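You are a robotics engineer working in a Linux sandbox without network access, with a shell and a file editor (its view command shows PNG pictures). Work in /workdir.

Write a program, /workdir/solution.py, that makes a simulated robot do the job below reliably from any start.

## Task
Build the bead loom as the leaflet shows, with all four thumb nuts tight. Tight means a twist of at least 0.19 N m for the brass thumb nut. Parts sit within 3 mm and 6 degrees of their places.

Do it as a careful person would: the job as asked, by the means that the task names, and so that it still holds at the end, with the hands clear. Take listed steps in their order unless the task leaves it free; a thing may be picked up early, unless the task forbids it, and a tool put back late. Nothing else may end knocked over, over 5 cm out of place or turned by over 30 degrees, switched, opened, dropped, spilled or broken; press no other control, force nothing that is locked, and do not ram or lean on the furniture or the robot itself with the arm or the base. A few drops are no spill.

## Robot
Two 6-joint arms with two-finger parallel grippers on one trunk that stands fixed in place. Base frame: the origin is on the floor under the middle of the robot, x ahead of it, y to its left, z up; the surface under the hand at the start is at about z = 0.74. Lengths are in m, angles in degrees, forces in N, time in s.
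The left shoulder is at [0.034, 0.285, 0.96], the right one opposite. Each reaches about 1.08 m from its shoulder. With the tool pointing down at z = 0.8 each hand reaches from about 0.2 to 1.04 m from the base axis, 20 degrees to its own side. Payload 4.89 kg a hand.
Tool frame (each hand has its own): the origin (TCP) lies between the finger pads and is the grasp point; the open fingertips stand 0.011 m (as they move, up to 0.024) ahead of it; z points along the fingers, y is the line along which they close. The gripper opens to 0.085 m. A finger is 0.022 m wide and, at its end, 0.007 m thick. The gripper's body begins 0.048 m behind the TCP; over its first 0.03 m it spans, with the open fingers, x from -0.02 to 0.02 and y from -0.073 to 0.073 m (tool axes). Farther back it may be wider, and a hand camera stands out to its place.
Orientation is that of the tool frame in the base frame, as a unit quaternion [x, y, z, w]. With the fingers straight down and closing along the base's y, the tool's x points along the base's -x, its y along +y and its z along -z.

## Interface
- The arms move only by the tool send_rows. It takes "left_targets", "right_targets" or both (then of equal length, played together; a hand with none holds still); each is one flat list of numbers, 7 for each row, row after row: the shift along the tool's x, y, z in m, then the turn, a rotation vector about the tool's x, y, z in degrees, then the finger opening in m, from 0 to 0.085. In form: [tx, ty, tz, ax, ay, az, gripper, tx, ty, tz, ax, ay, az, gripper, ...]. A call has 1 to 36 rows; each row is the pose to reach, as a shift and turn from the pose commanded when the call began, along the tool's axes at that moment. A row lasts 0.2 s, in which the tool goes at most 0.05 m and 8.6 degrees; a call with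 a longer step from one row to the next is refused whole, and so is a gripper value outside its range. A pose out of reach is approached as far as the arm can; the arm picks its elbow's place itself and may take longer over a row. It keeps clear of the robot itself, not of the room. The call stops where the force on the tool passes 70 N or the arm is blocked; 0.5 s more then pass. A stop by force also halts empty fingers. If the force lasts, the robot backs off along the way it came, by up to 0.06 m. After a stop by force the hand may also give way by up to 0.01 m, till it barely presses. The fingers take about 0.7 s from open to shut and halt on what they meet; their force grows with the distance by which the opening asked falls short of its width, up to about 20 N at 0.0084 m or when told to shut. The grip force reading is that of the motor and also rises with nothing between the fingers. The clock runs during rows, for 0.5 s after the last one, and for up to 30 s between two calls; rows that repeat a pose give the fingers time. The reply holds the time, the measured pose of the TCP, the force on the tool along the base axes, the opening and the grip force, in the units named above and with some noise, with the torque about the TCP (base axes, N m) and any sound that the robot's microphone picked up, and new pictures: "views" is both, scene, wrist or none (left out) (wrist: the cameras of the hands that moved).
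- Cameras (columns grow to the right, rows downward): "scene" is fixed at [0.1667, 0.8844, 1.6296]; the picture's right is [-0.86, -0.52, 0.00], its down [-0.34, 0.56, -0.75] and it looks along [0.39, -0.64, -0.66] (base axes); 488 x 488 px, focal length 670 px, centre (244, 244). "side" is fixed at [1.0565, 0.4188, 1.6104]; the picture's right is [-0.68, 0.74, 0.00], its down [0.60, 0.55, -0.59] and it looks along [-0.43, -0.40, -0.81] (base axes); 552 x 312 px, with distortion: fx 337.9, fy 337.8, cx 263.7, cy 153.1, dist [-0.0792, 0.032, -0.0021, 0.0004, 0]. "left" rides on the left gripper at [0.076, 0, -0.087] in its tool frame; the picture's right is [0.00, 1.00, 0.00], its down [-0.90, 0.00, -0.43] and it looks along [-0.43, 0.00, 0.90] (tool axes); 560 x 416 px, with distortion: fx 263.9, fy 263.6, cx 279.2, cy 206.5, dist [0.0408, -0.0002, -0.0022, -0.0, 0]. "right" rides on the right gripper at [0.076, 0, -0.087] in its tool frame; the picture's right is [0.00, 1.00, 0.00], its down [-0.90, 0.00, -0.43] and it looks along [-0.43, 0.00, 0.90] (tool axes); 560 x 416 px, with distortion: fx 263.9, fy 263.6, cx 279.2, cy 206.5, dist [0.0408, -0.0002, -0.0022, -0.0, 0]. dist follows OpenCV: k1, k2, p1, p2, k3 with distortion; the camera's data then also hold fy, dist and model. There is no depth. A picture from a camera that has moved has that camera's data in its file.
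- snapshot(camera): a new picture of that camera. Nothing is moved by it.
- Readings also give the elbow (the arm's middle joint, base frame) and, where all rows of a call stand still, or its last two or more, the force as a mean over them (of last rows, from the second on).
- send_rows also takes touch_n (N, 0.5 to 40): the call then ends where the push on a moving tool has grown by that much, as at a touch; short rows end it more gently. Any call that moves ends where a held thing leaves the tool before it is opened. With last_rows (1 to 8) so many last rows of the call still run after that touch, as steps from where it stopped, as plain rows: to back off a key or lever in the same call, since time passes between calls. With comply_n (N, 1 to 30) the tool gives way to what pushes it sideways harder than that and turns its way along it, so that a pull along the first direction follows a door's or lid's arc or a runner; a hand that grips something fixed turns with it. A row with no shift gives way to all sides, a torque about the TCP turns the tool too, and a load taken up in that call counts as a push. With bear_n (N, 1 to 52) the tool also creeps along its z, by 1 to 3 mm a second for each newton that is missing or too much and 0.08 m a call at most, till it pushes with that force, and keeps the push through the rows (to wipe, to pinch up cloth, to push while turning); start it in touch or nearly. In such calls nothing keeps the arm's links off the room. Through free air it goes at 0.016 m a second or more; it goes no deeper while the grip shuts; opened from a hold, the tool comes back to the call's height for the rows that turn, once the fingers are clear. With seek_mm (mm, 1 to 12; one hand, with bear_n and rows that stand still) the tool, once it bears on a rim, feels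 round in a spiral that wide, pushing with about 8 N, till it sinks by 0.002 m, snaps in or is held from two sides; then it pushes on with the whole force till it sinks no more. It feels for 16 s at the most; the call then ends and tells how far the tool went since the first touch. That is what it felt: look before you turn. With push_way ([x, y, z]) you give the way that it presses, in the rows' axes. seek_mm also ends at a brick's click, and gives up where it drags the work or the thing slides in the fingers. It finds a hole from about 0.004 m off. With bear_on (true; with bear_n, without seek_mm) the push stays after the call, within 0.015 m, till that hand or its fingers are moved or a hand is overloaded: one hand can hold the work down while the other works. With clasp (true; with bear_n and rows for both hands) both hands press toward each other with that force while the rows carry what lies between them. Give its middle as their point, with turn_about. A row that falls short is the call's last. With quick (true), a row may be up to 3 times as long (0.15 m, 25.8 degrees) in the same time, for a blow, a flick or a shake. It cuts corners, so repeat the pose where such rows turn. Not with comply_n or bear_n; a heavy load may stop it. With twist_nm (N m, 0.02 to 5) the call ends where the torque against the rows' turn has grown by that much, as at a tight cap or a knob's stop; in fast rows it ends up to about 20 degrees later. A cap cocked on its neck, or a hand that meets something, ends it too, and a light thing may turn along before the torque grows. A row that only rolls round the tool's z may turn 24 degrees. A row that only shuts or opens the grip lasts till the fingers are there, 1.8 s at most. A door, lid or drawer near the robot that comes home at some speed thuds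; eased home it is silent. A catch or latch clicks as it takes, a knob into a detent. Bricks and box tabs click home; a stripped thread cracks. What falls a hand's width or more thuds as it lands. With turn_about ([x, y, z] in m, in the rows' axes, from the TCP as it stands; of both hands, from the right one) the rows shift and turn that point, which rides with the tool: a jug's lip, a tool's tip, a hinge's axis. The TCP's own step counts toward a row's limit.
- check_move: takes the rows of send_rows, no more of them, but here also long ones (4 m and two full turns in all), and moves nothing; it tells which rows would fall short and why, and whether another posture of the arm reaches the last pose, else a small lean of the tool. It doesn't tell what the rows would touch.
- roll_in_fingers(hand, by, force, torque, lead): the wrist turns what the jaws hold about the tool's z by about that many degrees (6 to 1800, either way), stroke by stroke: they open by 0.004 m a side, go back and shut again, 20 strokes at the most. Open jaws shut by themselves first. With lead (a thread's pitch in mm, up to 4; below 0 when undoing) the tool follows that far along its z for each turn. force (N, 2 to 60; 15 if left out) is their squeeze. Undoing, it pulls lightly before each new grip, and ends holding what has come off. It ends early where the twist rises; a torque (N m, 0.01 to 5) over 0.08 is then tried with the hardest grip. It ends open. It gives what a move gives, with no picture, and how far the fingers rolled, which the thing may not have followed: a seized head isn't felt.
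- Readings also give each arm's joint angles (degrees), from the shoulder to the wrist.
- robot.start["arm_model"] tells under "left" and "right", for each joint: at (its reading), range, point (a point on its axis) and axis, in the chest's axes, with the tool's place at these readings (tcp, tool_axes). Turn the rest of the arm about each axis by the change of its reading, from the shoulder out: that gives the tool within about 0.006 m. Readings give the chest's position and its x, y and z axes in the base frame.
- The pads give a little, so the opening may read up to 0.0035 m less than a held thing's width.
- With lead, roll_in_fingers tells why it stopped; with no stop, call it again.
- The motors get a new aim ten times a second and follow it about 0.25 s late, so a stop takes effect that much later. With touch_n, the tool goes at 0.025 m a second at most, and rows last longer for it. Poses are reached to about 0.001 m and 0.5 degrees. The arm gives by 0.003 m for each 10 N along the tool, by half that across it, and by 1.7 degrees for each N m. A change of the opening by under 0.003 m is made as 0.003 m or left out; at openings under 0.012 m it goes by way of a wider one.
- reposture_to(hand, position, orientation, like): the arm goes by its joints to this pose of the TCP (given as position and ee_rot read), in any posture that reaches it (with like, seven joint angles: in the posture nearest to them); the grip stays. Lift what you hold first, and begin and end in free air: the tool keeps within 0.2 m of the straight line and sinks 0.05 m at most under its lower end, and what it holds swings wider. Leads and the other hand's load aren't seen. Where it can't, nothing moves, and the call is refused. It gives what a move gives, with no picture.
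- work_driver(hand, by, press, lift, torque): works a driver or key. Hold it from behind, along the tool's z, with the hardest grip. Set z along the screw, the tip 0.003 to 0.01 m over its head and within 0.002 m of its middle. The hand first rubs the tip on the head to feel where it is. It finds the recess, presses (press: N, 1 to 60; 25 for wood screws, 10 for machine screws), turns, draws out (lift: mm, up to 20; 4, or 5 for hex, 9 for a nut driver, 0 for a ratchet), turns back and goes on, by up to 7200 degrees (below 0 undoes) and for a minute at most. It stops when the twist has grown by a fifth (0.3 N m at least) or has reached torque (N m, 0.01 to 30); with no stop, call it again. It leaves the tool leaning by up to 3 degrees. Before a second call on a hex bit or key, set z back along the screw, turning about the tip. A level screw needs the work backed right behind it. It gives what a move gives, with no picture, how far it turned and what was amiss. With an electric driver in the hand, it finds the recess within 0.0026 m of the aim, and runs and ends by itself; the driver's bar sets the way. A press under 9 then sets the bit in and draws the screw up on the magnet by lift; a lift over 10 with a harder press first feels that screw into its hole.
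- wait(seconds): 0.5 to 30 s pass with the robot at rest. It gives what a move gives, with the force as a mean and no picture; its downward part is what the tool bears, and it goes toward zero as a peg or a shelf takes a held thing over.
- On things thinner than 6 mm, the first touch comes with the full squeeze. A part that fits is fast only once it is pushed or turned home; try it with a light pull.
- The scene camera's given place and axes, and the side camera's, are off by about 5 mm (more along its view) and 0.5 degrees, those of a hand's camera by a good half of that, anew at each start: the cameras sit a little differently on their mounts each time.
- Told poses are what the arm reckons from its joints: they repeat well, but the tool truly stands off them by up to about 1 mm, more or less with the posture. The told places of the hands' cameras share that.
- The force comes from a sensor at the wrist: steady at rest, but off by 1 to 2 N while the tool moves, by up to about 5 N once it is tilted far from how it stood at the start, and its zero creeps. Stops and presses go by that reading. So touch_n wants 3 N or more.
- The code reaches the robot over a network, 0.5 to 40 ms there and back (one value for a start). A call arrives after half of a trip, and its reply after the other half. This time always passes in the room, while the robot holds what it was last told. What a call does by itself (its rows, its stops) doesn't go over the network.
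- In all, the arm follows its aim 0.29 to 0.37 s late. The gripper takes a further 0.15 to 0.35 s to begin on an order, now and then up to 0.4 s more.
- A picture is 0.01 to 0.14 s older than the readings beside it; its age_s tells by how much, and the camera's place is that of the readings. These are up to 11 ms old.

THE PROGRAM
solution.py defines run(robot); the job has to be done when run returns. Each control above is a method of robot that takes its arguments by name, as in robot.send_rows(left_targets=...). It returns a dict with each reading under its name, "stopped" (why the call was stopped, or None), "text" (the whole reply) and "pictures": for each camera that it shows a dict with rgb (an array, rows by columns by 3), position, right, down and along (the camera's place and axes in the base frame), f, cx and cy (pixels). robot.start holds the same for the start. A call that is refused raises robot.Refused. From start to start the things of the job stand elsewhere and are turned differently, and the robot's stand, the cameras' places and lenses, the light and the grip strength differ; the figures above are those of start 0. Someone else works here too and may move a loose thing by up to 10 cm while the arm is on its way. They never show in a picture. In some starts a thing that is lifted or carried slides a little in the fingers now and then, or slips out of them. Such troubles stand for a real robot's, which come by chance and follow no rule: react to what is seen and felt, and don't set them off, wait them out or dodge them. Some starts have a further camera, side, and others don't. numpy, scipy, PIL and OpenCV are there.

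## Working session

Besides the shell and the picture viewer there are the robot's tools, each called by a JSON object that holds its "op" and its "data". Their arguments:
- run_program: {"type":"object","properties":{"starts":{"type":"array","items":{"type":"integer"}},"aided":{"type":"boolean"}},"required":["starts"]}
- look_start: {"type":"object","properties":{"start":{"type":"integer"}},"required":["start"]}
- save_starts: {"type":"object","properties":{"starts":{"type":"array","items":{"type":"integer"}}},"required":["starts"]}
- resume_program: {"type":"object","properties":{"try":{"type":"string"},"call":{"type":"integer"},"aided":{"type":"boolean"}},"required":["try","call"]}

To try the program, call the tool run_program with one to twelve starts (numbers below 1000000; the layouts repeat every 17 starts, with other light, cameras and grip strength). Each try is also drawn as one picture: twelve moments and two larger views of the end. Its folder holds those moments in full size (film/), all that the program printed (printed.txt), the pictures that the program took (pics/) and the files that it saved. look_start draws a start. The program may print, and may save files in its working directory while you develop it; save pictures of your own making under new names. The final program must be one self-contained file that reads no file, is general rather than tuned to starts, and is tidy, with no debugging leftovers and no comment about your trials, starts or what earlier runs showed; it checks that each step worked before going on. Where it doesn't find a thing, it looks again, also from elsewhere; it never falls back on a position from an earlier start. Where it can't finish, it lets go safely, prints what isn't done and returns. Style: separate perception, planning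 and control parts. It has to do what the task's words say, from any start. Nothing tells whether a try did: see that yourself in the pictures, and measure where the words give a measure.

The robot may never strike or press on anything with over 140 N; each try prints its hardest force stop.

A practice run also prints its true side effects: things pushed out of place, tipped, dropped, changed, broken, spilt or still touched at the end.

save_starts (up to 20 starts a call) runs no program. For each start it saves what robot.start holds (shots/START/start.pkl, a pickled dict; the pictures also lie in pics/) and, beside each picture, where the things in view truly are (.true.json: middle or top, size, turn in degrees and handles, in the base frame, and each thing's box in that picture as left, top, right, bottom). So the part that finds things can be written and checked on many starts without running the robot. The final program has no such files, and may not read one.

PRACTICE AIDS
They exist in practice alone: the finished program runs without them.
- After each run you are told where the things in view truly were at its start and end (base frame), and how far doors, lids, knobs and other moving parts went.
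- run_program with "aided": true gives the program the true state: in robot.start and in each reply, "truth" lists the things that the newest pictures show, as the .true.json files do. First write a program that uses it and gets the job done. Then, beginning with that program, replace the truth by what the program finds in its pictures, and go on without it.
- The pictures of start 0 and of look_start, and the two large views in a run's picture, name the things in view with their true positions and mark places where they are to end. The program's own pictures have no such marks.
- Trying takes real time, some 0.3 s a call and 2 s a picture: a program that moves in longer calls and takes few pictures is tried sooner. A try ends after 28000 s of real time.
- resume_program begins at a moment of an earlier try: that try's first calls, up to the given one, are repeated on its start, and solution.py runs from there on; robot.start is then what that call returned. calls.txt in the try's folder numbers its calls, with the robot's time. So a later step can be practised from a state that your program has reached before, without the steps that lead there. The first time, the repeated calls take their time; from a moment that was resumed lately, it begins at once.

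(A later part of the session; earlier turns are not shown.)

```bash
cd /workdir; cat src/45_plan.py
```

```text
# ============================================================================ planning: grips and moves

CARRY_HEIGHT = 105.0
ROOMY = 2.5
BAD_COST = 80.0

# For each kind: the axes along which the fingers may close on it, with a cost, and how far they reach down its sides.
BAR_SPINS = (0, -18, 18)
ACROSS_A_BAR = [(turn(Z, spin) @ X, abs(spin) / 9) for spin in BAR_SPINS]
CLOSING_AXES = {CHEEK: [(X, 0), (Y, 1), (Z, 2)], KEEPER: [(X, 0), (Y, 1), (Z, 2)], DISH: [(Y, 0), (X, 1)],
                NUT: [(turn(Z, yaw) @ X, 0) for yaw in range(0, 180, 15)],
                SPRING: ACROSS_A_BAR, ROLLER: ACROSS_A_BAR + [(Z, 4)]}
BITES = {CHEEK: (20, 11, 7), KEEPER: (8.5, 6.5), DISH: (12, 8), NUT: (11, 8, 6.5),
         SPRING: (14, 11.5, 9.5), ROLLER: (19, 16, 14)}
TURNING_LEANS = (30, -60)
LEANS = (0, -15, 15, -30, -45, *TURNING_LEANS)
SPARES = {7.0: 0.0, 4.0: 0.6, 2.0: 2.0}
STROKING_OPENING = 12.0


def hand_at(tool, opening):
    return place(tool, whole_hand(round(opening)).shell)


def hand_room(tool, opening, things, least=25.0):
    """The hand's clearance. The studs are thin enough to pass between its points, so their tips are tested too."""
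    least = clearance(hand_at(tool, opening), things, least)
    for base in (thing for thing in things if thing.shape is BASE):
        tips = place(base.pose, [(*stud, STUD_TOP - 3) for stud in STUDS])
        least = clearance(tips, [Thing(whole_hand(round(opening)), tool)], least + 3) - 3
    return least


def way_out(tool):
    """The steepest direction in which open fingers slide off a part."""
    return unit(Z - tool[:3, 1] * tool[2, 1])


def crowding_cost(room):
    return 2 * max(0, ROOMY - room) + 12 * max(0, 0.8 - room)


class Grasp:
    """A way to hold a part: `hold` is the part's pose in the tool frame."""

    def __init__(self, part, rotation, anchor, lean, width, spare, cost):
        lowest = np.array([6 * np.clip(lean / 30, -1, 1), 0, fingertip(width) - 5])
        self.hold = inverse(pose(anchor - rotation @ lowest, rotation)) @ part.pose
        self.part, self.lean, self.width, self.cost = part, lean, width, cost
        self.opening = min(FULLY_OPEN, width + 2 * spare)

    @property
    def tool(self):
        return self.part.pose @ inverse(self.hold)

    def cost_at(self, tool, obstacles):
        """How crowded the hand is, open and shut, where it takes or leaves the part."""
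        part = Thing(self.part.shape, tool @ self.hold)
        return crowding_cost(min(hand_room(tool, self.opening, obstacles + [part], ROOMY),
                                 clearance(hand_at(tool, self.width), obstacles, ROOMY)))

    def cost_along(self, shifts, obstacles):
        """How crowded the open hand is as it moves by these shifts, or how much the part would catch."""
        shell = self.part.shape.shell
        outside = place(self.part.pose, shell[np.hypot(*shell[:, :2].T) > 5])
        room = clearance(np.vstack([outside + shift for shift in shifts]), obstacles, 0) + ROOMY + 1
        for shift in shifts[1::2]:
            room = hand_room(shifted(self.tool, shift), self.opening, obstacles, min(room, ROOMY))
        return crowding_cost(room)

    def way_back(self, obstacles):
        """(cost, shift): how hand and part draw back before they rise, where a bar is in the way above them."""
        bars = [bar for bar in obstacles if bar.shape in BARS and bar.position[2] > self.part.position[2] + 15]
        rises = np.arange(6, 49, 6)[:, None] * way_out(self.tool)
        ways = [(self.cost_along(rises, bars) if bars else 0, 0 * Z)]
        if ways[0][0] > 1:
            nearest = min(bars, key=lambda bar: bar.distance([self.part.position])[0])
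            level = unit(self.tool[:3, 0] * (1, 1, 0))
            outward = level * np.sign(level @ (self.tool[:3, 3] - nearest.position))
            for back in [45 * outward + 2 * Z] + [-32 * self.tool[:3, 2]] * (self.lean != 0):
                shifts = np.vstack([np.linspace(back / 6, back, 6), back + rises])
                ways.append((1 + self.cost_along(shifts, obstacles), back))
        return min(ways, key=lambda way: way[0])


def pad_places(part, axis, lean, depth, length):
    """(cost, slide, bite) for the pads, on a part that reaches so far down and sideways from its middle.

    A part that lies the wrong way up is taken deep, and by a corner that stays off the mat after a quarter turn.
    A roller's end faces are free only above its axle.
    """
    if part.shape is ROLLER and axis is Z:
        return [(0, 0, depth - AXLE_RADIUS - 1)]
    shares = (0, -0.2, 0.2, -0.4, 0.4) + ((-0.6, 0.6) if part.shape in BARS else ())
    bites, slides = BITES[part.shape], [(5 * abs(share), share * length) for share in shares]
    if part.tilt > 45:
        bites = [depth + min(depth, 10) - gap for gap in (2, 4.5)]
        if lean in TURNING_LEANS:
            slides.append((0, np.sign(lean) * (7 + 12 * math.cos(math.radians(lean)) - min(length, 10))))
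    return [(cost + 0.5 * (bites[0] - bite), slide, bite) for cost, slide in slides for bite in bites]


def grasp_families(part):
    """The ways to take a part from above: one list for each attitude of the hand, the plainest first."""
    axes = part.pose[:3, :3]
    corners = part.shape.corners @ axes.T
    for (axis, fuss), sign in itertools.product(CLOSING_AXES[part.shape], (1, -1)):
        closing = sign * axes @ axis
        if abs(closing[2]) > 0.35:
            continue
        across = axes[:, 0 if axis is Z else 2]
        down = min((way * side for side in (across, np.cross(across, closing)) for way in (1, -1)),
                   key=lambda direction: direction[2])
        sideways, faces = np.cross(closing, down), part.shape.body.corners() @ axes.T @ closing
        depth, length, width = (corners @ down).max(), (corners @ sideways).max(), np.ptp(faces)
        middle = part.position + faces.mean() * closing
        for lean in LEANS:
            rotation = np.c_[sideways, closing, down] @ turn(Y, -lean)
            plain = fuss + abs(lean) / 10 + lean_of(rotation) / 15 + abs(yaw_of(rotation)) / 200
            family = [Grasp(part, rotation, middle + slide * sideways + (bite - 5 - depth) * down,
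                            lean, width, spare, plain + cost + SPARES[spare])
                      for cost, slide, bite in pad_places(part, axis, lean, depth, length) for spare in SPARES]
            yield sorted(family, key=lambda grasp: grasp.cost)


def carrying(tool, table, load=None):
    """The pose, raised till hand and load pass over everything on the table."""
    points = hand_at(tool, 0)
    if load is not None:
        points = np.vstack([points, place(tool @ load.pose, load.shape.corners)])
    return lifted(tool, max(0, table + CARRY_HEIGHT - points[:, 2].min()))


def workable(world, side, tool, load):
    return reachable(world, side, tool) and reachable(world, side, carrying(tool, world.table, load))


# One arm takes a part and leaves it at a target pose: in a seat, or else on the mat.
Move = collections.namedtuple('Move', 'cost side part grasp target seat')
NO_MOVE = Move(BAD_COST, None, None, None, None, None)

# The fingertips of one hand go from one pose to another, and so roll or push a bar along.
Stroke = collections.namedtuple('Stroke', 'cost side part start end')


def cheapest(*moves):
    return min(moves, key=lambda move: move.cost)


def stroke_yaws(side, spot):
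    """Where the longest turn of the wrist that screws a nut down begins and ends."""
    plane = posture(side, pose(spot, facing(0)))[1]
    first = min(plane + WRIST_RANGE - 10, 165)
    return first, max(first - 270, -165)


def seat_targets(world, side, seat, hold):
    """The poses in which a held part may go into a seat."""
    target = world.seated(seat).pose
    if seat.shape is NUT:
        rotation = facing(stroke_yaws(side, target[:3, 3])[0] - 10) @ hold[:3, :3]
        return [pose(target[:3, 3], align(rotation[:, 2], Z) @ rotation)]
    return [target @ pose(rotation=turn(seat.shape.up, yaw) @ turn(Z, spin))
            for yaw in (0, 180) for spin in (BAR_SPINS if seat.shape in BARS else (0,))]


def free_spots(world, part, sides):
    """A few places on the mat that these arms reach, with room for a part and for the fingers."""
    room = np.min([thing.distance(world.mat + 8 * Z) for thing in world.things(part)], axis=0)
    merit = np.minimum(room, part.shape.radius + 45) - 0.02 * np.linalg.norm(world.mat - part.position, axis=1)
    spots = []
    for index in np.argsort(-merit):
        spot = world.mat[index]
        if room[index] > part.shape.radius + 12 and all(np.linalg.norm(spot - other) > 50 for other in spots) \
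                and all(reachable(world, side, pose(spot + (25, 0, 180), facing(0))) for side in sides):
            spots.append(spot)
    return spots[:4]


def mat_targets(load, spots):
    """(cost, pose) for resting a held part on the mat; the nearer to upright it comes, the cheaper."""
    face = load.pose[:3, 2] if abs(load.pose[1, 2]) < 0.7 else load.pose[:3, 0]
    square = wrap(math.degrees(math.atan2(face[0], face[2])), 90)
    targets = []
    for lean in (square, square - 90, square + 90):
        part = Thing(load.shape, pose(rotation=facing(0, lean) @ load.pose[:3, :3]))
        part.pose = levelled(part)
        length = facing(0, lean) @ load.pose[:3, 2 if load.shape in BARS else 0]
        if -63 < lean < 33 and (load.shape is NUT or abs(length[2]) < 0.5):
            cost = Thing(load.shape, spun_level(part)).tilt / 3.5 + abs(lean) / 15
            height = -place(part.pose, load.shape.corners)[:, 2].min()
            for yaw in (0, -45, 45, -90, 90, -135, 135):
                rotation = turn(Z, yaw) @ part.pose[:3, :3]
                targets += [(cost + rank / 2 + abs(yaw) / 100, pose(spot + height * Z, rotation))
                            for rank, spot in enumerate(spots)]
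    return targets


def turnable(world, part, things):
    """Whether a part that lies the wrong way up leaves a hand the room to give it a quarter turn toward upright."""
    ways = [part.pose[:3, 2]] if part.tilt < 135 else [part.pose[:3, 1], -part.pose[:3, 1]]
    tools = [pose(part.position + 5 * Z, facing(heading(-lean * way), lean)) for way in ways for lean in TURNING_LEANS]
    return any(workable(world, side, tool, None) and hand_room(tool, FULLY_OPEN, things) > 5
               for tool in tools for side in SIDES)


def best_move(world, part, seat, targets):
    """The cheapest move of a part; targets(side, hold) gives the (cost, pose) in which it may be left."""
    options, obstacles = [], world.obstacles(part)
    for family in grasp_families(part):
        plainest = family[0]
        for side in SIDES:
            if workable(world, side, plainest.tool, Thing(part.shape, plainest.hold)):
                options += [(plainest.cost + cost + (side != nearer_side(part.position)), side, family, target)
                            for cost, target in targets(side, plainest.hold)]
    taking = functools.cache(lambda grasp: grasp.cost_at(grasp.tool, obstacles) + world.misgiving(grasp.tool))
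    leaving, best = functools.cache(lambda grasp: grasp.way_back(obstacles)[0]), NO_MOVE
    for least, side, family, target in sorted(options, key=lambda option: option[0]):
        for grasp in family:
            cost, bound = least + grasp.cost - family[0].cost, 0.92 * best.cost - 0.3
            if cost > bound:
                break
            cost += taking(grasp)
            if cost > bound:
                continue
            end, left = target @ inverse(grasp.hold), Thing(part.shape, target)
            if cost + crowding_cost(hand_at(end, grasp.width)[:, 2].min() - world.table) > bound:
                continue
            if not workable(world, side, end, Thing(part.shape, grasp.hold)):
                break
            cost += grasp.cost_at(end, obstacles) + world.misgiving(end)
            cost += leaving(grasp) if cost < bound else 0
            if cost < bound and left.tilt > 45 and part.shape not in BARS:
                cost += 0 if turnable(world, left, world.things(part)) else 8
            best = cheapest(best, Move(cost, side, part, grasp, target, seat))
    return best


def move_to_seat(world, part, seat):
    def targets(side, hold):
        ends = [(target, target @ inverse(hold)) for target in seat_targets(world, side, seat, hold)]
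        return [(lean_of(end) / 2 + abs(yaw_of(end)) / 200, target) for target, end in ends if lean_of(end) < 20]

    return NO_MOVE if part.shape is NUT and part.tilt > 6 else best_move(world, part, seat, targets)


def move_to_mat(world, part, *helpers):
    spots = {side: free_spots(world, part, (side, *helpers)) for side in SIDES}
    return best_move(world, part, None, lambda side, hold: mat_targets(Thing(part.shape, hold), spots[side]))


def cheaper_stroke(world, best, bar, start, shift, cost):
    """A stroke with either hand, if it costs less than the best move so far; else that move."""
    for side in SIDES:
        plain = cost + abs(yaw_of(start)) / 200 + (side != nearer_side(bar.position)) + world.misgiving(start)
        tools = [shifted(start, share * shift) for share in np.linspace(0, 1, 3 + int(np.linalg.norm(shift) / 20))]
        if plain < best.cost and all(workable(world, side, tool, None) for tool in (start, tools[-1])):
            room = min(hand_room(tool, STROKING_OPENING, world.things(bar), ROOMY) for tool in tools)
            best = cheapest(best, Stroke(plain + crowding_cost(room + 1), side, bar, start, tools[-1]))
    return best


def upper_half(bar):
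    body = place(bar.pose, bar.shape.shell)
    return body[body[:, 2] > bar.position[2] - 1]


def roll_clear(world, bar):
    """The stroke over its top that rolls a bar away from what it lies too close to for the fingers."""
    best, along = NO_MOVE, bar.pose[:3, 2]
    top = bar.position + (bar.shape.body.radius - 2 + fingertip(STROKING_OPENING)) * Z
    for away in (unit(np.cross(along, Z)), unit(np.cross(Z, along))):
        rooms = [clearance(upper_half(bar) + shift * away, world.things(bar)) for shift in (0, 4, 8, 12)]
        if min(rooms[1:]) < 1 or max(rooms) < rooms[0] + 2:
            continue
        for ahead, slide, sign in itertools.product(range(-5, 8, 2), (0, -18, 18), (1, -1)):
            start = pose(top + ahead * away + slide * along, facing(heading(sign * away)))
            best = cheaper_stroke(world, best, bar, start, (26 - 2 * ahead) * away, 22 + ahead / 2 + abs(slide) / 18)
    return best


def push_clear(world, bar):
    """The stroke behind its shoulder that pushes a bar lengthwise out of a slot, till a side of it is free."""
    best, things, along = NO_MOVE, world.things(bar), unit(bar.pose[:3, 2] * (1, 1, 0))
    across, upper = np.cross(Z, along), upper_half(bar)
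    flanks = [np.vstack([upper + sign * shift * across for shift in (6, 12)]) for sign in (1, -1)]
    for way in (along, -along):
        for length in range(0, 151, 10):
            free = sum(clearance(flank + length * way, things, 0) > -0.5 for flank in flanks)
            if free or clearance(upper + (length + 10) * way, things, 0) < -1.5:
                break
        if not (free and length):
            continue
        behind = bar.position + (AXLE_RADIUS + 1 + fingertip(STROKING_OPENING)) * Z - (42 + STROKING_OPENING / 2) * way
        for aside, sign in itertools.product(np.arange(-4.5, 5, 1.5), (1, -1)):
            start = pose(behind + aside * across, facing(heading(sign * across)))
            best = cheaper_stroke(world, best, bar, start, (length + 10) * way, 32 - 2 * free + abs(aside) / 2)
    return best


def lying_on(world, part):
    """The loose part, if any, that lifting this one would upset."""
    for other in world.loose:
        rising = [Thing(part.shape, lifted(part.pose, height)) for height in (4, 8, 12, 16)]
        if other is not part and other.position[2] > part.position[2] \
                and clearance(np.vstack([place(step.pose, core_points(part.shape)) for step in rising]), [other]) < -1:
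            return other
    return None


def next_move(world, part, seat):
    """The move that brings a part nearest to its seat: straight there, by way of the mat, or first into the open."""
    upper = lying_on(world, part)
    if upper is not None:
        clearing = move_to_mat(world, upper)
        return clearing._replace(cost=clearing.cost + 15)
    direct = move_to_seat(world, part, seat)
    if direct.cost < 12:
        return direct
    relay = move_to_mat(world, part, nearer_side(world.seated(seat).position))
    strokes = (roll_clear, push_clear) if part.shape in BARS and abs(part.pose[2, 2]) < 0.1 else ()
    return cheapest(direct, relay._replace(cost=relay.cost + 10), *(stroke(world, part) for stroke in strokes))


def choose_move(world, parts, seat):
    """The best next move of any of these parts, or None.

    A part that has fallen on the loom goes before it is built in. Of the others, the first that is easy will do.
    """
    best, goal = NO_MOVE, world.seated(seat).position
    for part in sorted(parts, key=lambda part: part.tilt + np.linalg.norm(part.position - goal) / 50):
        urgency = 30 * (world.base.distance([part.position * (1, 1, 0) + world.table * Z])[0] < 10)
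        if best.cost > 5 or urgency:
            move = next_move(world, part, seat)
            best = cheapest(best, move._replace(cost=move.cost - urgency) if move.part else move)
    return best if best.part else None


def route(world, side, start, goal, load=None):
    """Waypoints: straight up, across clear of the leaflet, and last to a pose above the goal."""
    ends = [carrying(tool, world.table, load) for tool in (start, goal)]
    dip = max(carrying(tool, world.table, load)[2, 3] - tool[2, 3] for tool in path(*ends))
    for height in np.arange(0, 211, 70) + dip * (dip > 8):
        across = [pulled_in(world, side, lifted(tool, height)) if height else tool for tool in ends]
        passed = np.vstack([hand_at(tool, FULLY_OPEN)[::7] for tool in path(*across)[:-1]] + [start[:3, 3]])
        if world.leaflet is None or clearance(passed, [world.leaflet]) > 12:
            break
    return [ends[0], *across, ends[1]] if height else ends


def viewpoints(world, side, spot, distance, yaws):
    """Poses from which to look at a spot, each moved till it is clear of everything."""
    tools = []
    for yaw in yaws:
        options = [carrying(viewpoint(spot, distance, yaw, lean), world.table) for lean in (10, 0, -10, 20)]
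        tool = max(options, key=lambda option: min(spare_room(world, side, option), 5))
        while hand_room(pulled_in(world, side, tool), FULLY_OPEN, world.things()) < 15:
            tool = shifted(tool, (-15, 0, 15))
        tools.append(pulled_in(world, side, tool))
    return [tool for tool in tools if reachable(world, side, tool) and not world.misgiving(tool)]
```

```bash
cd /workdir; cat src/60_build.py; cat tmp/x10.py
```

```text
# ============================================================================ control: the job

ATTEMPTS_PER_SEAT, SECONDS_PER_SEAT = 18, 1800
TOUCH, HEAVIEST_PART = 5.0, 2.5  # in N
SQUEEZE = 14.0  # closing by this much gives the full force, and keeps empty fingertips from swinging far forward
NEAR, FAR = (205, 120), (330, 210)  # how far from a spot the camera stands, and how far round it parts are sought
VIEW_YAWS = ((-100, 0, 100), (-70, 25, 120), (-120, -25, 70))  # after each setback it looks from other sides
PECKS = [np.zeros(3)] + [radius * turn(Z, angle) @ X for radius, first in ((1.5, 0), (2.8, 30))
                         for angle in range(first, 360, 60)]
SNUG, TIGHT_ENOUGH, TIGHT = 0.12, 0.215, 0.26  # twists in N m
THREAD_PITCH, NUT_OPENING, NUT_REACH = 1.0, 36.0, fingertip(24) - 4


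class Builder:
    def __init__(self, robot):
        self.robot, self.world = robot, World()
        self.arms = {side: Arm(robot, side) for side in SIDES}
        self.calibrated, self.surveyed = set(), False
        self.close_views, self.leads, self.twists = [], [], {}
        self.view_yaws = collections.deque(VIEW_YAWS)

    @property
    def time(self):
        return max(arm.time for arm in self.arms.values())

    # ------------------------------------------------------------------------ getting about

    def use(self, side):
        """Parks the other arm and returns this one."""
        for other in self.arms.values():
            if other.side != side and gap_between(other.tool, parking(other.side))[0] > 20:
                self.travel(other, parking(other.side))
        return self.arms[side]

    def travel(self, arm, goal, look=False):
        """Moves over everything to a goal, feeling its way on the last stretch down."""
        way = route(self.world, arm.side, arm.aim, goal, arm.load)
        low = way[-1][2, 3] > goal[2, 3] + 1
        if arm.move(*way, rest=1, look=look and not low) and low:
            arm.move(goal, step=5, rest=1, look=look, touch_n=TOUCH)
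        distance, angle = gap_between(arm.tool, goal)
        if arm.stopped or distance > 5 or angle > 4:
            self.world.failures.append(goal)
            raise Setback(f'the {arm.side} hand did not arrive', arm.tool[:3, 3])

    # ------------------------------------------------------------------------ looking

    def look_from(self, arm, tools, opening=FULLY_OPEN):
        if arm.load is None and arm.asked_opening != opening:
            arm.move(carrying(arm.aim, self.world.table))
            arm.grip(opening)
        views = []
        for tool in tools:
            self.travel(arm, tool, look=True)
            views.append(arm.view)
        return views

    def look_at(self, arm, spot, distance):
        yaws = sorted(self.view_yaws[0], reverse=yaw_of(arm.tool) > 0)
        tools = viewpoints(self.world, arm.side, spot, distance, yaws)
        if not tools:
            raise Setback(f'the {arm.side} hand finds no place to look from')
        return self.look_from(arm, tools)

    def overview(self, places):
        views = []
        for side, sign in SIDES.items():
            tools = [pulled_in(self.world, side, pose((x, sign * y, 1100), facing(0))) for x, y in places]
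            views += self.look_from(self.use(side), tools)
        return views

    def survey(self):
        """Finds the base, the leaflet, the trays and the parts that lie in and round the trays."""
        world, views = self.world, []
        for places in (((520, 240), (720, 240)), ((620, 40), (620, 440))):
            views += self.overview(places)
            world.map_table(views)
            if any(self.measure_base(base) for score, base in flat_candidates(BASE, BASE_TOP, views, world.table, 3)
                   if score > 0.35):
                break
        else:
            raise Setback('the base is not to be seen')
        world.map_table(views)
        for tray in sorted(world.trays, key=lambda tray: tray.position[1]):
            views = self.look_at(self.use(nearer_side(tray.position)), tray.position + 15 * Z, FAR[0])
            world.measure_tray(tray, views)
            world.update_parts(views, tray.position, FAR[1])
        self.surveyed = True

    def measure_base(self, base):
        """Checks and measures the base. Each camera is calibrated on it once, and the arms are made to agree."""
        world = self.world
        if world.base is not None and base.pose[:3, 0] @ world.base.pose[:3, 0] < 0:
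            base.pose = base.pose @ pose(rotation=turn(Z, 180))
        world.base = base
        for side in [side for side in SIDES if side not in self.calibrated] or [nearer_side(base.position)]:
            arm = self.use(side)
            tools = viewpoints(world, side, base.position + BASE_TOP * Z, 225, (-70, 70, 0))
            if not tools:
                return False
            views = self.look_from(arm, tools[:-1]) + self.look_from(arm, tools[-1:], 35)
            if side in self.calibrated:
                return fit(base, views, world.things(base), FLAT, (9, 6, 3, 2, 1.5)).share > 0.55
            seen = Thing(BASE, base.pose)
            if calibrate(arm.camera, views, seen).share < 0.65:
                arm.camera.error = np.eye(4)
                return False
            balance_colours(arm.camera, views, seen)
            if not self.calibrated:
                world.table = seen.position[2]
                base.pose = pose(seen.position, turn(Z, heading(seen.pose[:3, 0])))
            elif gap_between(base.pose, seen.pose)[0] < 5:
                arm.shift_frame(base.position - seen.position)
            else:
                self.calibrated.clear()
                return False
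            self.calibrated.add(side)
        return True

    def track_base(self, views, others):
        if not self.world.track_base(views, others):
            self.surveyed = False
            raise Setback('the base has moved')

    def inspect(self, side, spot, scale):
        """Looks at a spot from three sides and takes in what lies there."""
        spot = np.r_[spot[:2], self.world.table + 15]
        self.close_views = self.look_at(self.use(side), spot, scale[0])
        self.world.update_parts(self.close_views, spot, scale[1])

    def search(self, shape):
        """Looks for a part: where something last went amiss, round the trays, all over the loom, then everywhere."""
        world = self.world
        looks = [(spot, FAR) for spot in self.leads[::-1] + [thing.position for thing in (*world.trays, world.base)]]
        looks += [(place(tray.pose, along * X), NEAR) for tray in world.trays for along in (-65, 65)]
        looks += [(place(world.base.pose, along * X), NEAR) for along in (-105, 0, 105)]
        looks += [(np.array([x, y, world.table]), FAR) for y in (0, -290, 290, -580, 580) for x in (500, 800)]
        self.leads = []
        for spot, scale in looks:
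            if any(part.shape is shape for part in world.loose):
                return
            self.inspect(nearer_side(spot), spot, scale)
        if not any(part.shape is shape for part in world.loose):
            raise Setback(f'no {shape.name} is to be seen')

    def plan(self, seat):
        """The next move toward filling a seat, from a close look at the part; None if the part is in the seat."""
        world = self.world
        if not any(part.shape is seat.shape for part in world.loose):
            self.search(seat.shape)
        if world.part_in(seat):
            return None
        parts = [part for part in world.loose if part.shape is seat.shape]
        move = choose_move(world, parts, seat)
        spot = (move.part if move else parts[0]).position
        self.inspect(move.side if move else nearer_side(spot), spot, NEAR)
        if world.part_in(seat):
            return None
        if move is None or move.part.shape is seat.shape:
            parts = [part for part in world.loose if np.linalg.norm((part.position - spot)[:2]) < 65]
        else:
            parts = world.loose
        move = choose_move(world, [part for part in parts if part.shape is seat.shape], seat)
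        if move is None:
            raise Setback(f'there is no {seat.shape.name} to take where one was seen', spot)
        return move

    def check_seat(self, seat):
        """Looks at a seat from three sides. Returns whether its part is home, and the views."""
        part = self.world.seated(seat)
        views = self.look_at(self.use(self.handy_side(part.position)), part.position, NEAR[0])
        self.track_base(views, [part])
        return self.world.is_home(seat, views), views

    def handy_side(self, spot):
        """The side whose hand is at a spot already, or else the nearer one."""
        return next((side for side, arm in self.arms.items() if np.linalg.norm(arm.tool[:3, 3] - spot) < 150),
                    nearer_side(spot))

    # ------------------------------------------------------------------------ taking and leaving parts

    def pick(self, arm, grasp):
        world, part, up = self.world, grasp.part, way_out(grasp.tool)
        back = grasp.way_back(world.obstacles(part))[1]
        arm.grip(grasp.opening)
        self.travel(arm, shifted(grasp.tool, back + 38 * up), look=True)
        if not world.still_there(part, arm.view, self.close_views):
            world.failures.append(grasp.tool)
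            raise Setback(f'the {part.shape.name} has moved', part.position)
        unladen = arm.weight
        arm.move(*(shifted(grasp.tool, shift) for shift in (back + 25 * up, back, 0 * up)),
                 step=4, rest=1, touch_n=TOUCH)
        if gap_between(arm.tool, grasp.tool)[0] < 2.5:
            arm.grip(grasp.width - SQUEEZE if grasp.width > 30 else 0, look=True)
        if not -2.2 < arm.opening - grasp.width < 1.9:
            world.failures.append(grasp.tool)
            self.let_go(arm, grasp.opening, back)
            raise Setback(f'the fingers did not close on the {part.shape.name}', part.position)
        world.loose.remove(part)
        middle = place(inverse(arm.tool), part.position) * (1, 0, 1) + grasp.hold[1, 3] * Y
        arm.grasp, arm.load = grasp, Thing(part.shape, pose(middle, grasp.hold[:3, :3]))
        arm.load_as_seen = Thing(part.shape, held_pose(arm.load, arm.view)[0])
        gripped = arm.aim
        arm.move(shifted(gripped, back), shifted(gripped, back + 20 * Z), step=5, rest=1)
        if arm.weight - unladen > HEAVIEST_PART:
            world.failures.append(grasp.tool)
            arm.move(shifted(gripped, back), gripped, step=3)
            self.let_go(arm, grasp.opening, back)
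            raise Setback(f'more than the {part.shape.name} came up with the hand', part.position)

    def stroke(self, arm, stroke):
        """Rolls or pushes a bar with the fingertips."""
        arm.grip(STROKING_OPENING)
        self.travel(arm, lifted(stroke.start, 12))
        if not (arm.move(stroke.start, step=2, rest=1, touch_n=3 * TOUCH)
                and arm.move(stroke.end, step=2.5, touch_n=3 * TOUCH)):
            self.world.failures.append(stroke.start)
        arm.move(lifted(arm.aim, 20), step=4)

    def follow_slide(self, arm):
        """Takes from the latest picture how the held part has slid in the fingers."""
        seen, slid = held_pose(arm.load_as_seen, arm.view)
        if slid:
            arm.load.pose = seen @ inverse(arm.load_as_seen.pose) @ arm.load.pose
            arm.load_as_seen.pose = seen

    @staticmethod
    def let_go(arm, opening, back=0 * Z):
        arm.grip(opening)
        arm.load = None
        arm.move(shifted(arm.aim, back), shifted(arm.aim, back + 25 * way_out(arm.aim)), step=6)

    def set_down(self, arm, target):
        self.travel(arm, lifted(target, 20) @ inverse(arm.load.pose), look=True)
        self.follow_slide(arm)
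        arm.move(lifted(target, 12) @ inverse(arm.load.pose), lifted(target, -6) @ inverse(arm.load.pose),
                 step=2, touch_n=3.5)
        self.world.loose.append(Thing(arm.load.shape, target))
        self.let_go(arm, arm.grasp.opening)

    def line_up(self, arm, seat):
        """From a picture over the seat: measures base and load anew, and returns the part's target pose."""
        self.follow_slide(arm)
        self.track_base([arm.view], [Thing(arm.load.shape, arm.tool @ arm.load.pose)])
        target = min(seat_targets(self.world, arm.side, seat, arm.load.pose),
                     key=lambda way: gap_between(arm.tool, way @ inverse(arm.load.pose))[1])
        end = target @ inverse(arm.load.pose)
        if lean_of(end) > 25 or arm.grasp.cost_at(end, self.world.obstacles()) > 20:
            raise Setback(f'the {seat.shape.name} has slid too far in the fingers')
        return target

    def insert(self, arm, seat, target):
        """Lowers the held part into its seat by touch, a nut to the start of the thread. Returns its height there."""

        def at(height, aside=(0, 0, 0), yaw=0.0):
            return pose(target[:3, 3] + aside + height * Z, turn(Z, yaw) @ target[:3, :3]) @ inverse(arm.load.pose)

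        def height_now():
            return place(arm.tool, arm.load.position)[2] - target[2, 3]

        entered = min(seat.entry - 2, 8.5)
        self.travel(arm, at(seat.entry + 14), look=True)
        for aside in PECKS:
            target = self.line_up(arm, seat)
            arm.move(at(seat.entry + 5, aside), step=3, rest=1, touch_n=TOUCH)
            arm.move(at(seat.entry - 4, aside), at(-4, aside), step=2.5, touch_n=TOUCH)
            if entered < height_now() < seat.entry - 3:
                arm.move(at(-4, aside), step=2.5, touch_n=2 * TOUCH)
            for swing in (1.5, 3.0):
                if 1 < height_now() < 7 and seat.shape is not NUT:
                    wiggle = [at(max(height_now() - 5, -1.5), aside, yaw) for yaw in (0, swing, 0, -swing, 0)]
                    arm.move(*wiggle, step=2, turn_step=1, rest=2)
            if height_now() < entered:
                return height_now()
            arm.move(at(seat.entry + 8, aside), step=8, rest=1, look=True)
        raise Setback(f'the {seat.shape.name} does not go into its place', target[:3, 3])

    # ------------------------------------------------------------------------ nuts

    def screw_down(self, arm, seat, height):
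        """Turns a nut that is on its stud down, stroke by stroke. Returns the highest twist that it bore."""
        axis = self.world.seated(seat).position
        first, last = stroke_yaws(arm.side, axis)

        def grip_pose():
            return pose(axis + (max(height, 0) + NUT_REACH) * Z, facing(first))

        arm.grip(NUT_OPENING)
        if arm.load is None:
            self.travel(arm, grip_pose())
        arm.load, snug, zeros, twists = None, False, [], [0.0]
        for _ in range(18):
            arm.move(grip_pose(), step=3, rest=2)
            zeros.append(arm.twist)
            arm.grip(0)
            if not 21.5 < arm.opening < 26.5:
                break
            if snug:
                twists.append(self.tighten(arm, np.mean(zeros)))
                snug = twists[-1] > SNUG / 2
            else:
                snug = not arm.roll(first - last, 20 if height > 1 else 10, THREAD_PITCH, twist_nm=SNUG)
            height -= THREAD_PITCH * (first - yaw_of(arm.tool)) / 360
            if max(twists) > TIGHT_ENOUGH or sum(twist > SNUG for twist in twists) > 3:
                break
            arm.grip(NUT_OPENING)
            arm.roll(yaw_of(arm.aim) - first, 20)
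        self.let_go(arm, NUT_OPENING)
        return max(twists)

    @staticmethod
    def tighten(arm, zero):
        """Turns on in small steps till the nut bears the wanted twist. Returns the highest mean of two readings."""
        readings, peak = [0.0], 0.0
        while len(readings) < (30 if peak > SNUG / 2 else 8) and peak <= TIGHT and arm.roll(4, 4, rest=1):
            readings.append(arm.twist - zero)
            peak = max(peak, np.mean(readings[-2:]))
        return peak

    # ------------------------------------------------------------------------ the whole job

    def advance(self, seat):
        """Makes one move toward filling a seat, and checks its outcome."""
        world, move = self.world, self.plan(seat)
        if isinstance(move, Stroke):
            self.stroke(self.use(move.side), move)
            return
        if move is None:
            part = world.part_in(seat)
            world.loose.remove(part)
            arm, height = self.use(nearer_side(part.position)), world.misplacement(seat, part)[1]
        else:
            arm = self.use(move.side)
            self.pick(arm, move.grasp)
            if move.seat is None:
                self.set_down(arm, move.target)
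                return
            height = self.insert(arm, seat, move.target)
        spot = world.seated(seat).position
        self.leads.append(spot)
        if seat.shape is NUT:
            self.twists[seat] = self.screw_down(arm, seat, height)
            if self.twists[seat] < TIGHT_ENOUGH:
                raise Setback('the nut is not tight', spot)
        if arm.load is not None:
            self.let_go(arm, arm.grasp.opening)
        home, views = self.check_seat(seat)
        if not home:
            raise Setback(f'the {seat.shape.name} is not home', spot)
        world.filled.append(seat)
        self.leads.pop()
        for other in world.doubtful_seats(views):
            if not self.check_seat(other)[0]:
                world.filled.remove(other)
                raise Setback(f'a {other.shape.name} has left its place', world.seated(other).position)

    def recover(self, spot):
        """Frees the hands, and looks at what may have changed."""
        for arm in self.arms.values():
            if arm.slipped:
                self.let_go(arm, arm.grasp.opening)
        if not self.surveyed:
            self.survey()
        for arm in self.arms.values():
            if arm.load is not None:
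                self.put_aside(self.use(arm.side))
        if spot is not None:
            self.leads.append(spot)
            self.inspect(nearer_side(spot), spot, FAR)
            if self.world.missing():
                self.inspect(nearer_side(spot), spot, NEAR)

    def put_aside(self, arm):
        """Rests the held part on the mat."""
        world, part = self.world, Thing(arm.load.shape, arm.tool @ arm.load.pose)
        for _, target in sorted(mat_targets(arm.load, free_spots(world, part, [arm.side])), key=lambda way: way[0]):
            end = target @ inverse(arm.load.pose)
            if workable(world, arm.side, end, arm.load) and not world.misgiving(end) \
                    and arm.grasp.cost_at(end, world.obstacles()) < 20:
                self.set_down(arm, target)
                return
        self.lower_and_let_go(arm)

    def lower_and_let_go(self, arm):
        arm.move(lifted(arm.aim, self.world.table - arm.aim[2, 3]), step=4, touch_n=TOUCH)
        self.leads.append(arm.tool[:3, 3])
        self.let_go(arm, arm.grasp.opening)

    def build(self):
        attempts, seconds, spot = collections.Counter(), collections.Counter(), None
        while seats := self.world.open_seats():
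            attempts[seats[0]] += 1
            if attempts[seats[0]] > ATTEMPTS_PER_SEAT or seconds[seats[0]] > SECONDS_PER_SEAT:
                return
            began = self.time
            try:
                self.recover(spot)
                spot = None
                self.advance(seats[0])
            except (Setback, self.robot.Refused, ValueError) as trouble:  # ValueError: views that bear no fit
                print(f'Trying again: {trouble}.')
                spot = getattr(trouble, 'spot', None)
                self.surveyed &= attempts[seats[0]] % 5 > 0
                self.view_yaws.rotate()
            seconds[seats[0]] += self.time - began

    def withdraw(self):
        for arm in self.arms.values():
            try:
                if arm.load is not None:
                    self.lower_and_let_go(arm)
                self.travel(arm, parking(arm.side))
            except (Setback, self.robot.Refused) as trouble:
                print(f'The {arm.side} hand is not parked: {trouble}.')


def run(robot):
    builder = Builder(robot)
    builder.build()
    builder.withdraw()
    undone = collections.Counter(seat.shape.name for seat in builder.world.open_seats())
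    if undone:
        print(f"Not done: {', '.join(f'{count} x {name}' for name, count in undone.items())}.")
    else:
        print(f"The loom is built; its nuts bore {', '.join(f'{twist:.2f}' for twist in builder.twists.values())} N m.")
exec(open('/workdir/tmp/common.py').read())
w=world_of(pickle.load(open('tmp/st_028_start37.pkl','rb'))); bar=[p for p in w.loose if p.shape is SPRING][0]; B=inverse(w.base.pose)
for i in range(3):
    t=time.time(); m=next_move(w,bar,SEATS[6]); print(type(m).__name__,round(m.cost,1),m.side,place(B,bar.position),f'{time.time()-t:.1f}s')
    if not isinstance(m,Stroke): break
    print('  start',place(B,m.start[:3,3]),'end',place(B,m.end[:3,3]),'z',B[:3,:3]@m.start[:3,2],'yaw',yaw_of(m.start),'room',[round(hand_room(x,12,w.things(bar)),1) for x in (m.start,m.end)])
    d=m.end[:3,3]-m.start[:3,3]; bar.pose=shifted(bar.pose,d*(1-3.4/np.linalg.norm(d)) if np.linalg.norm(d)>40 else d/2)
```

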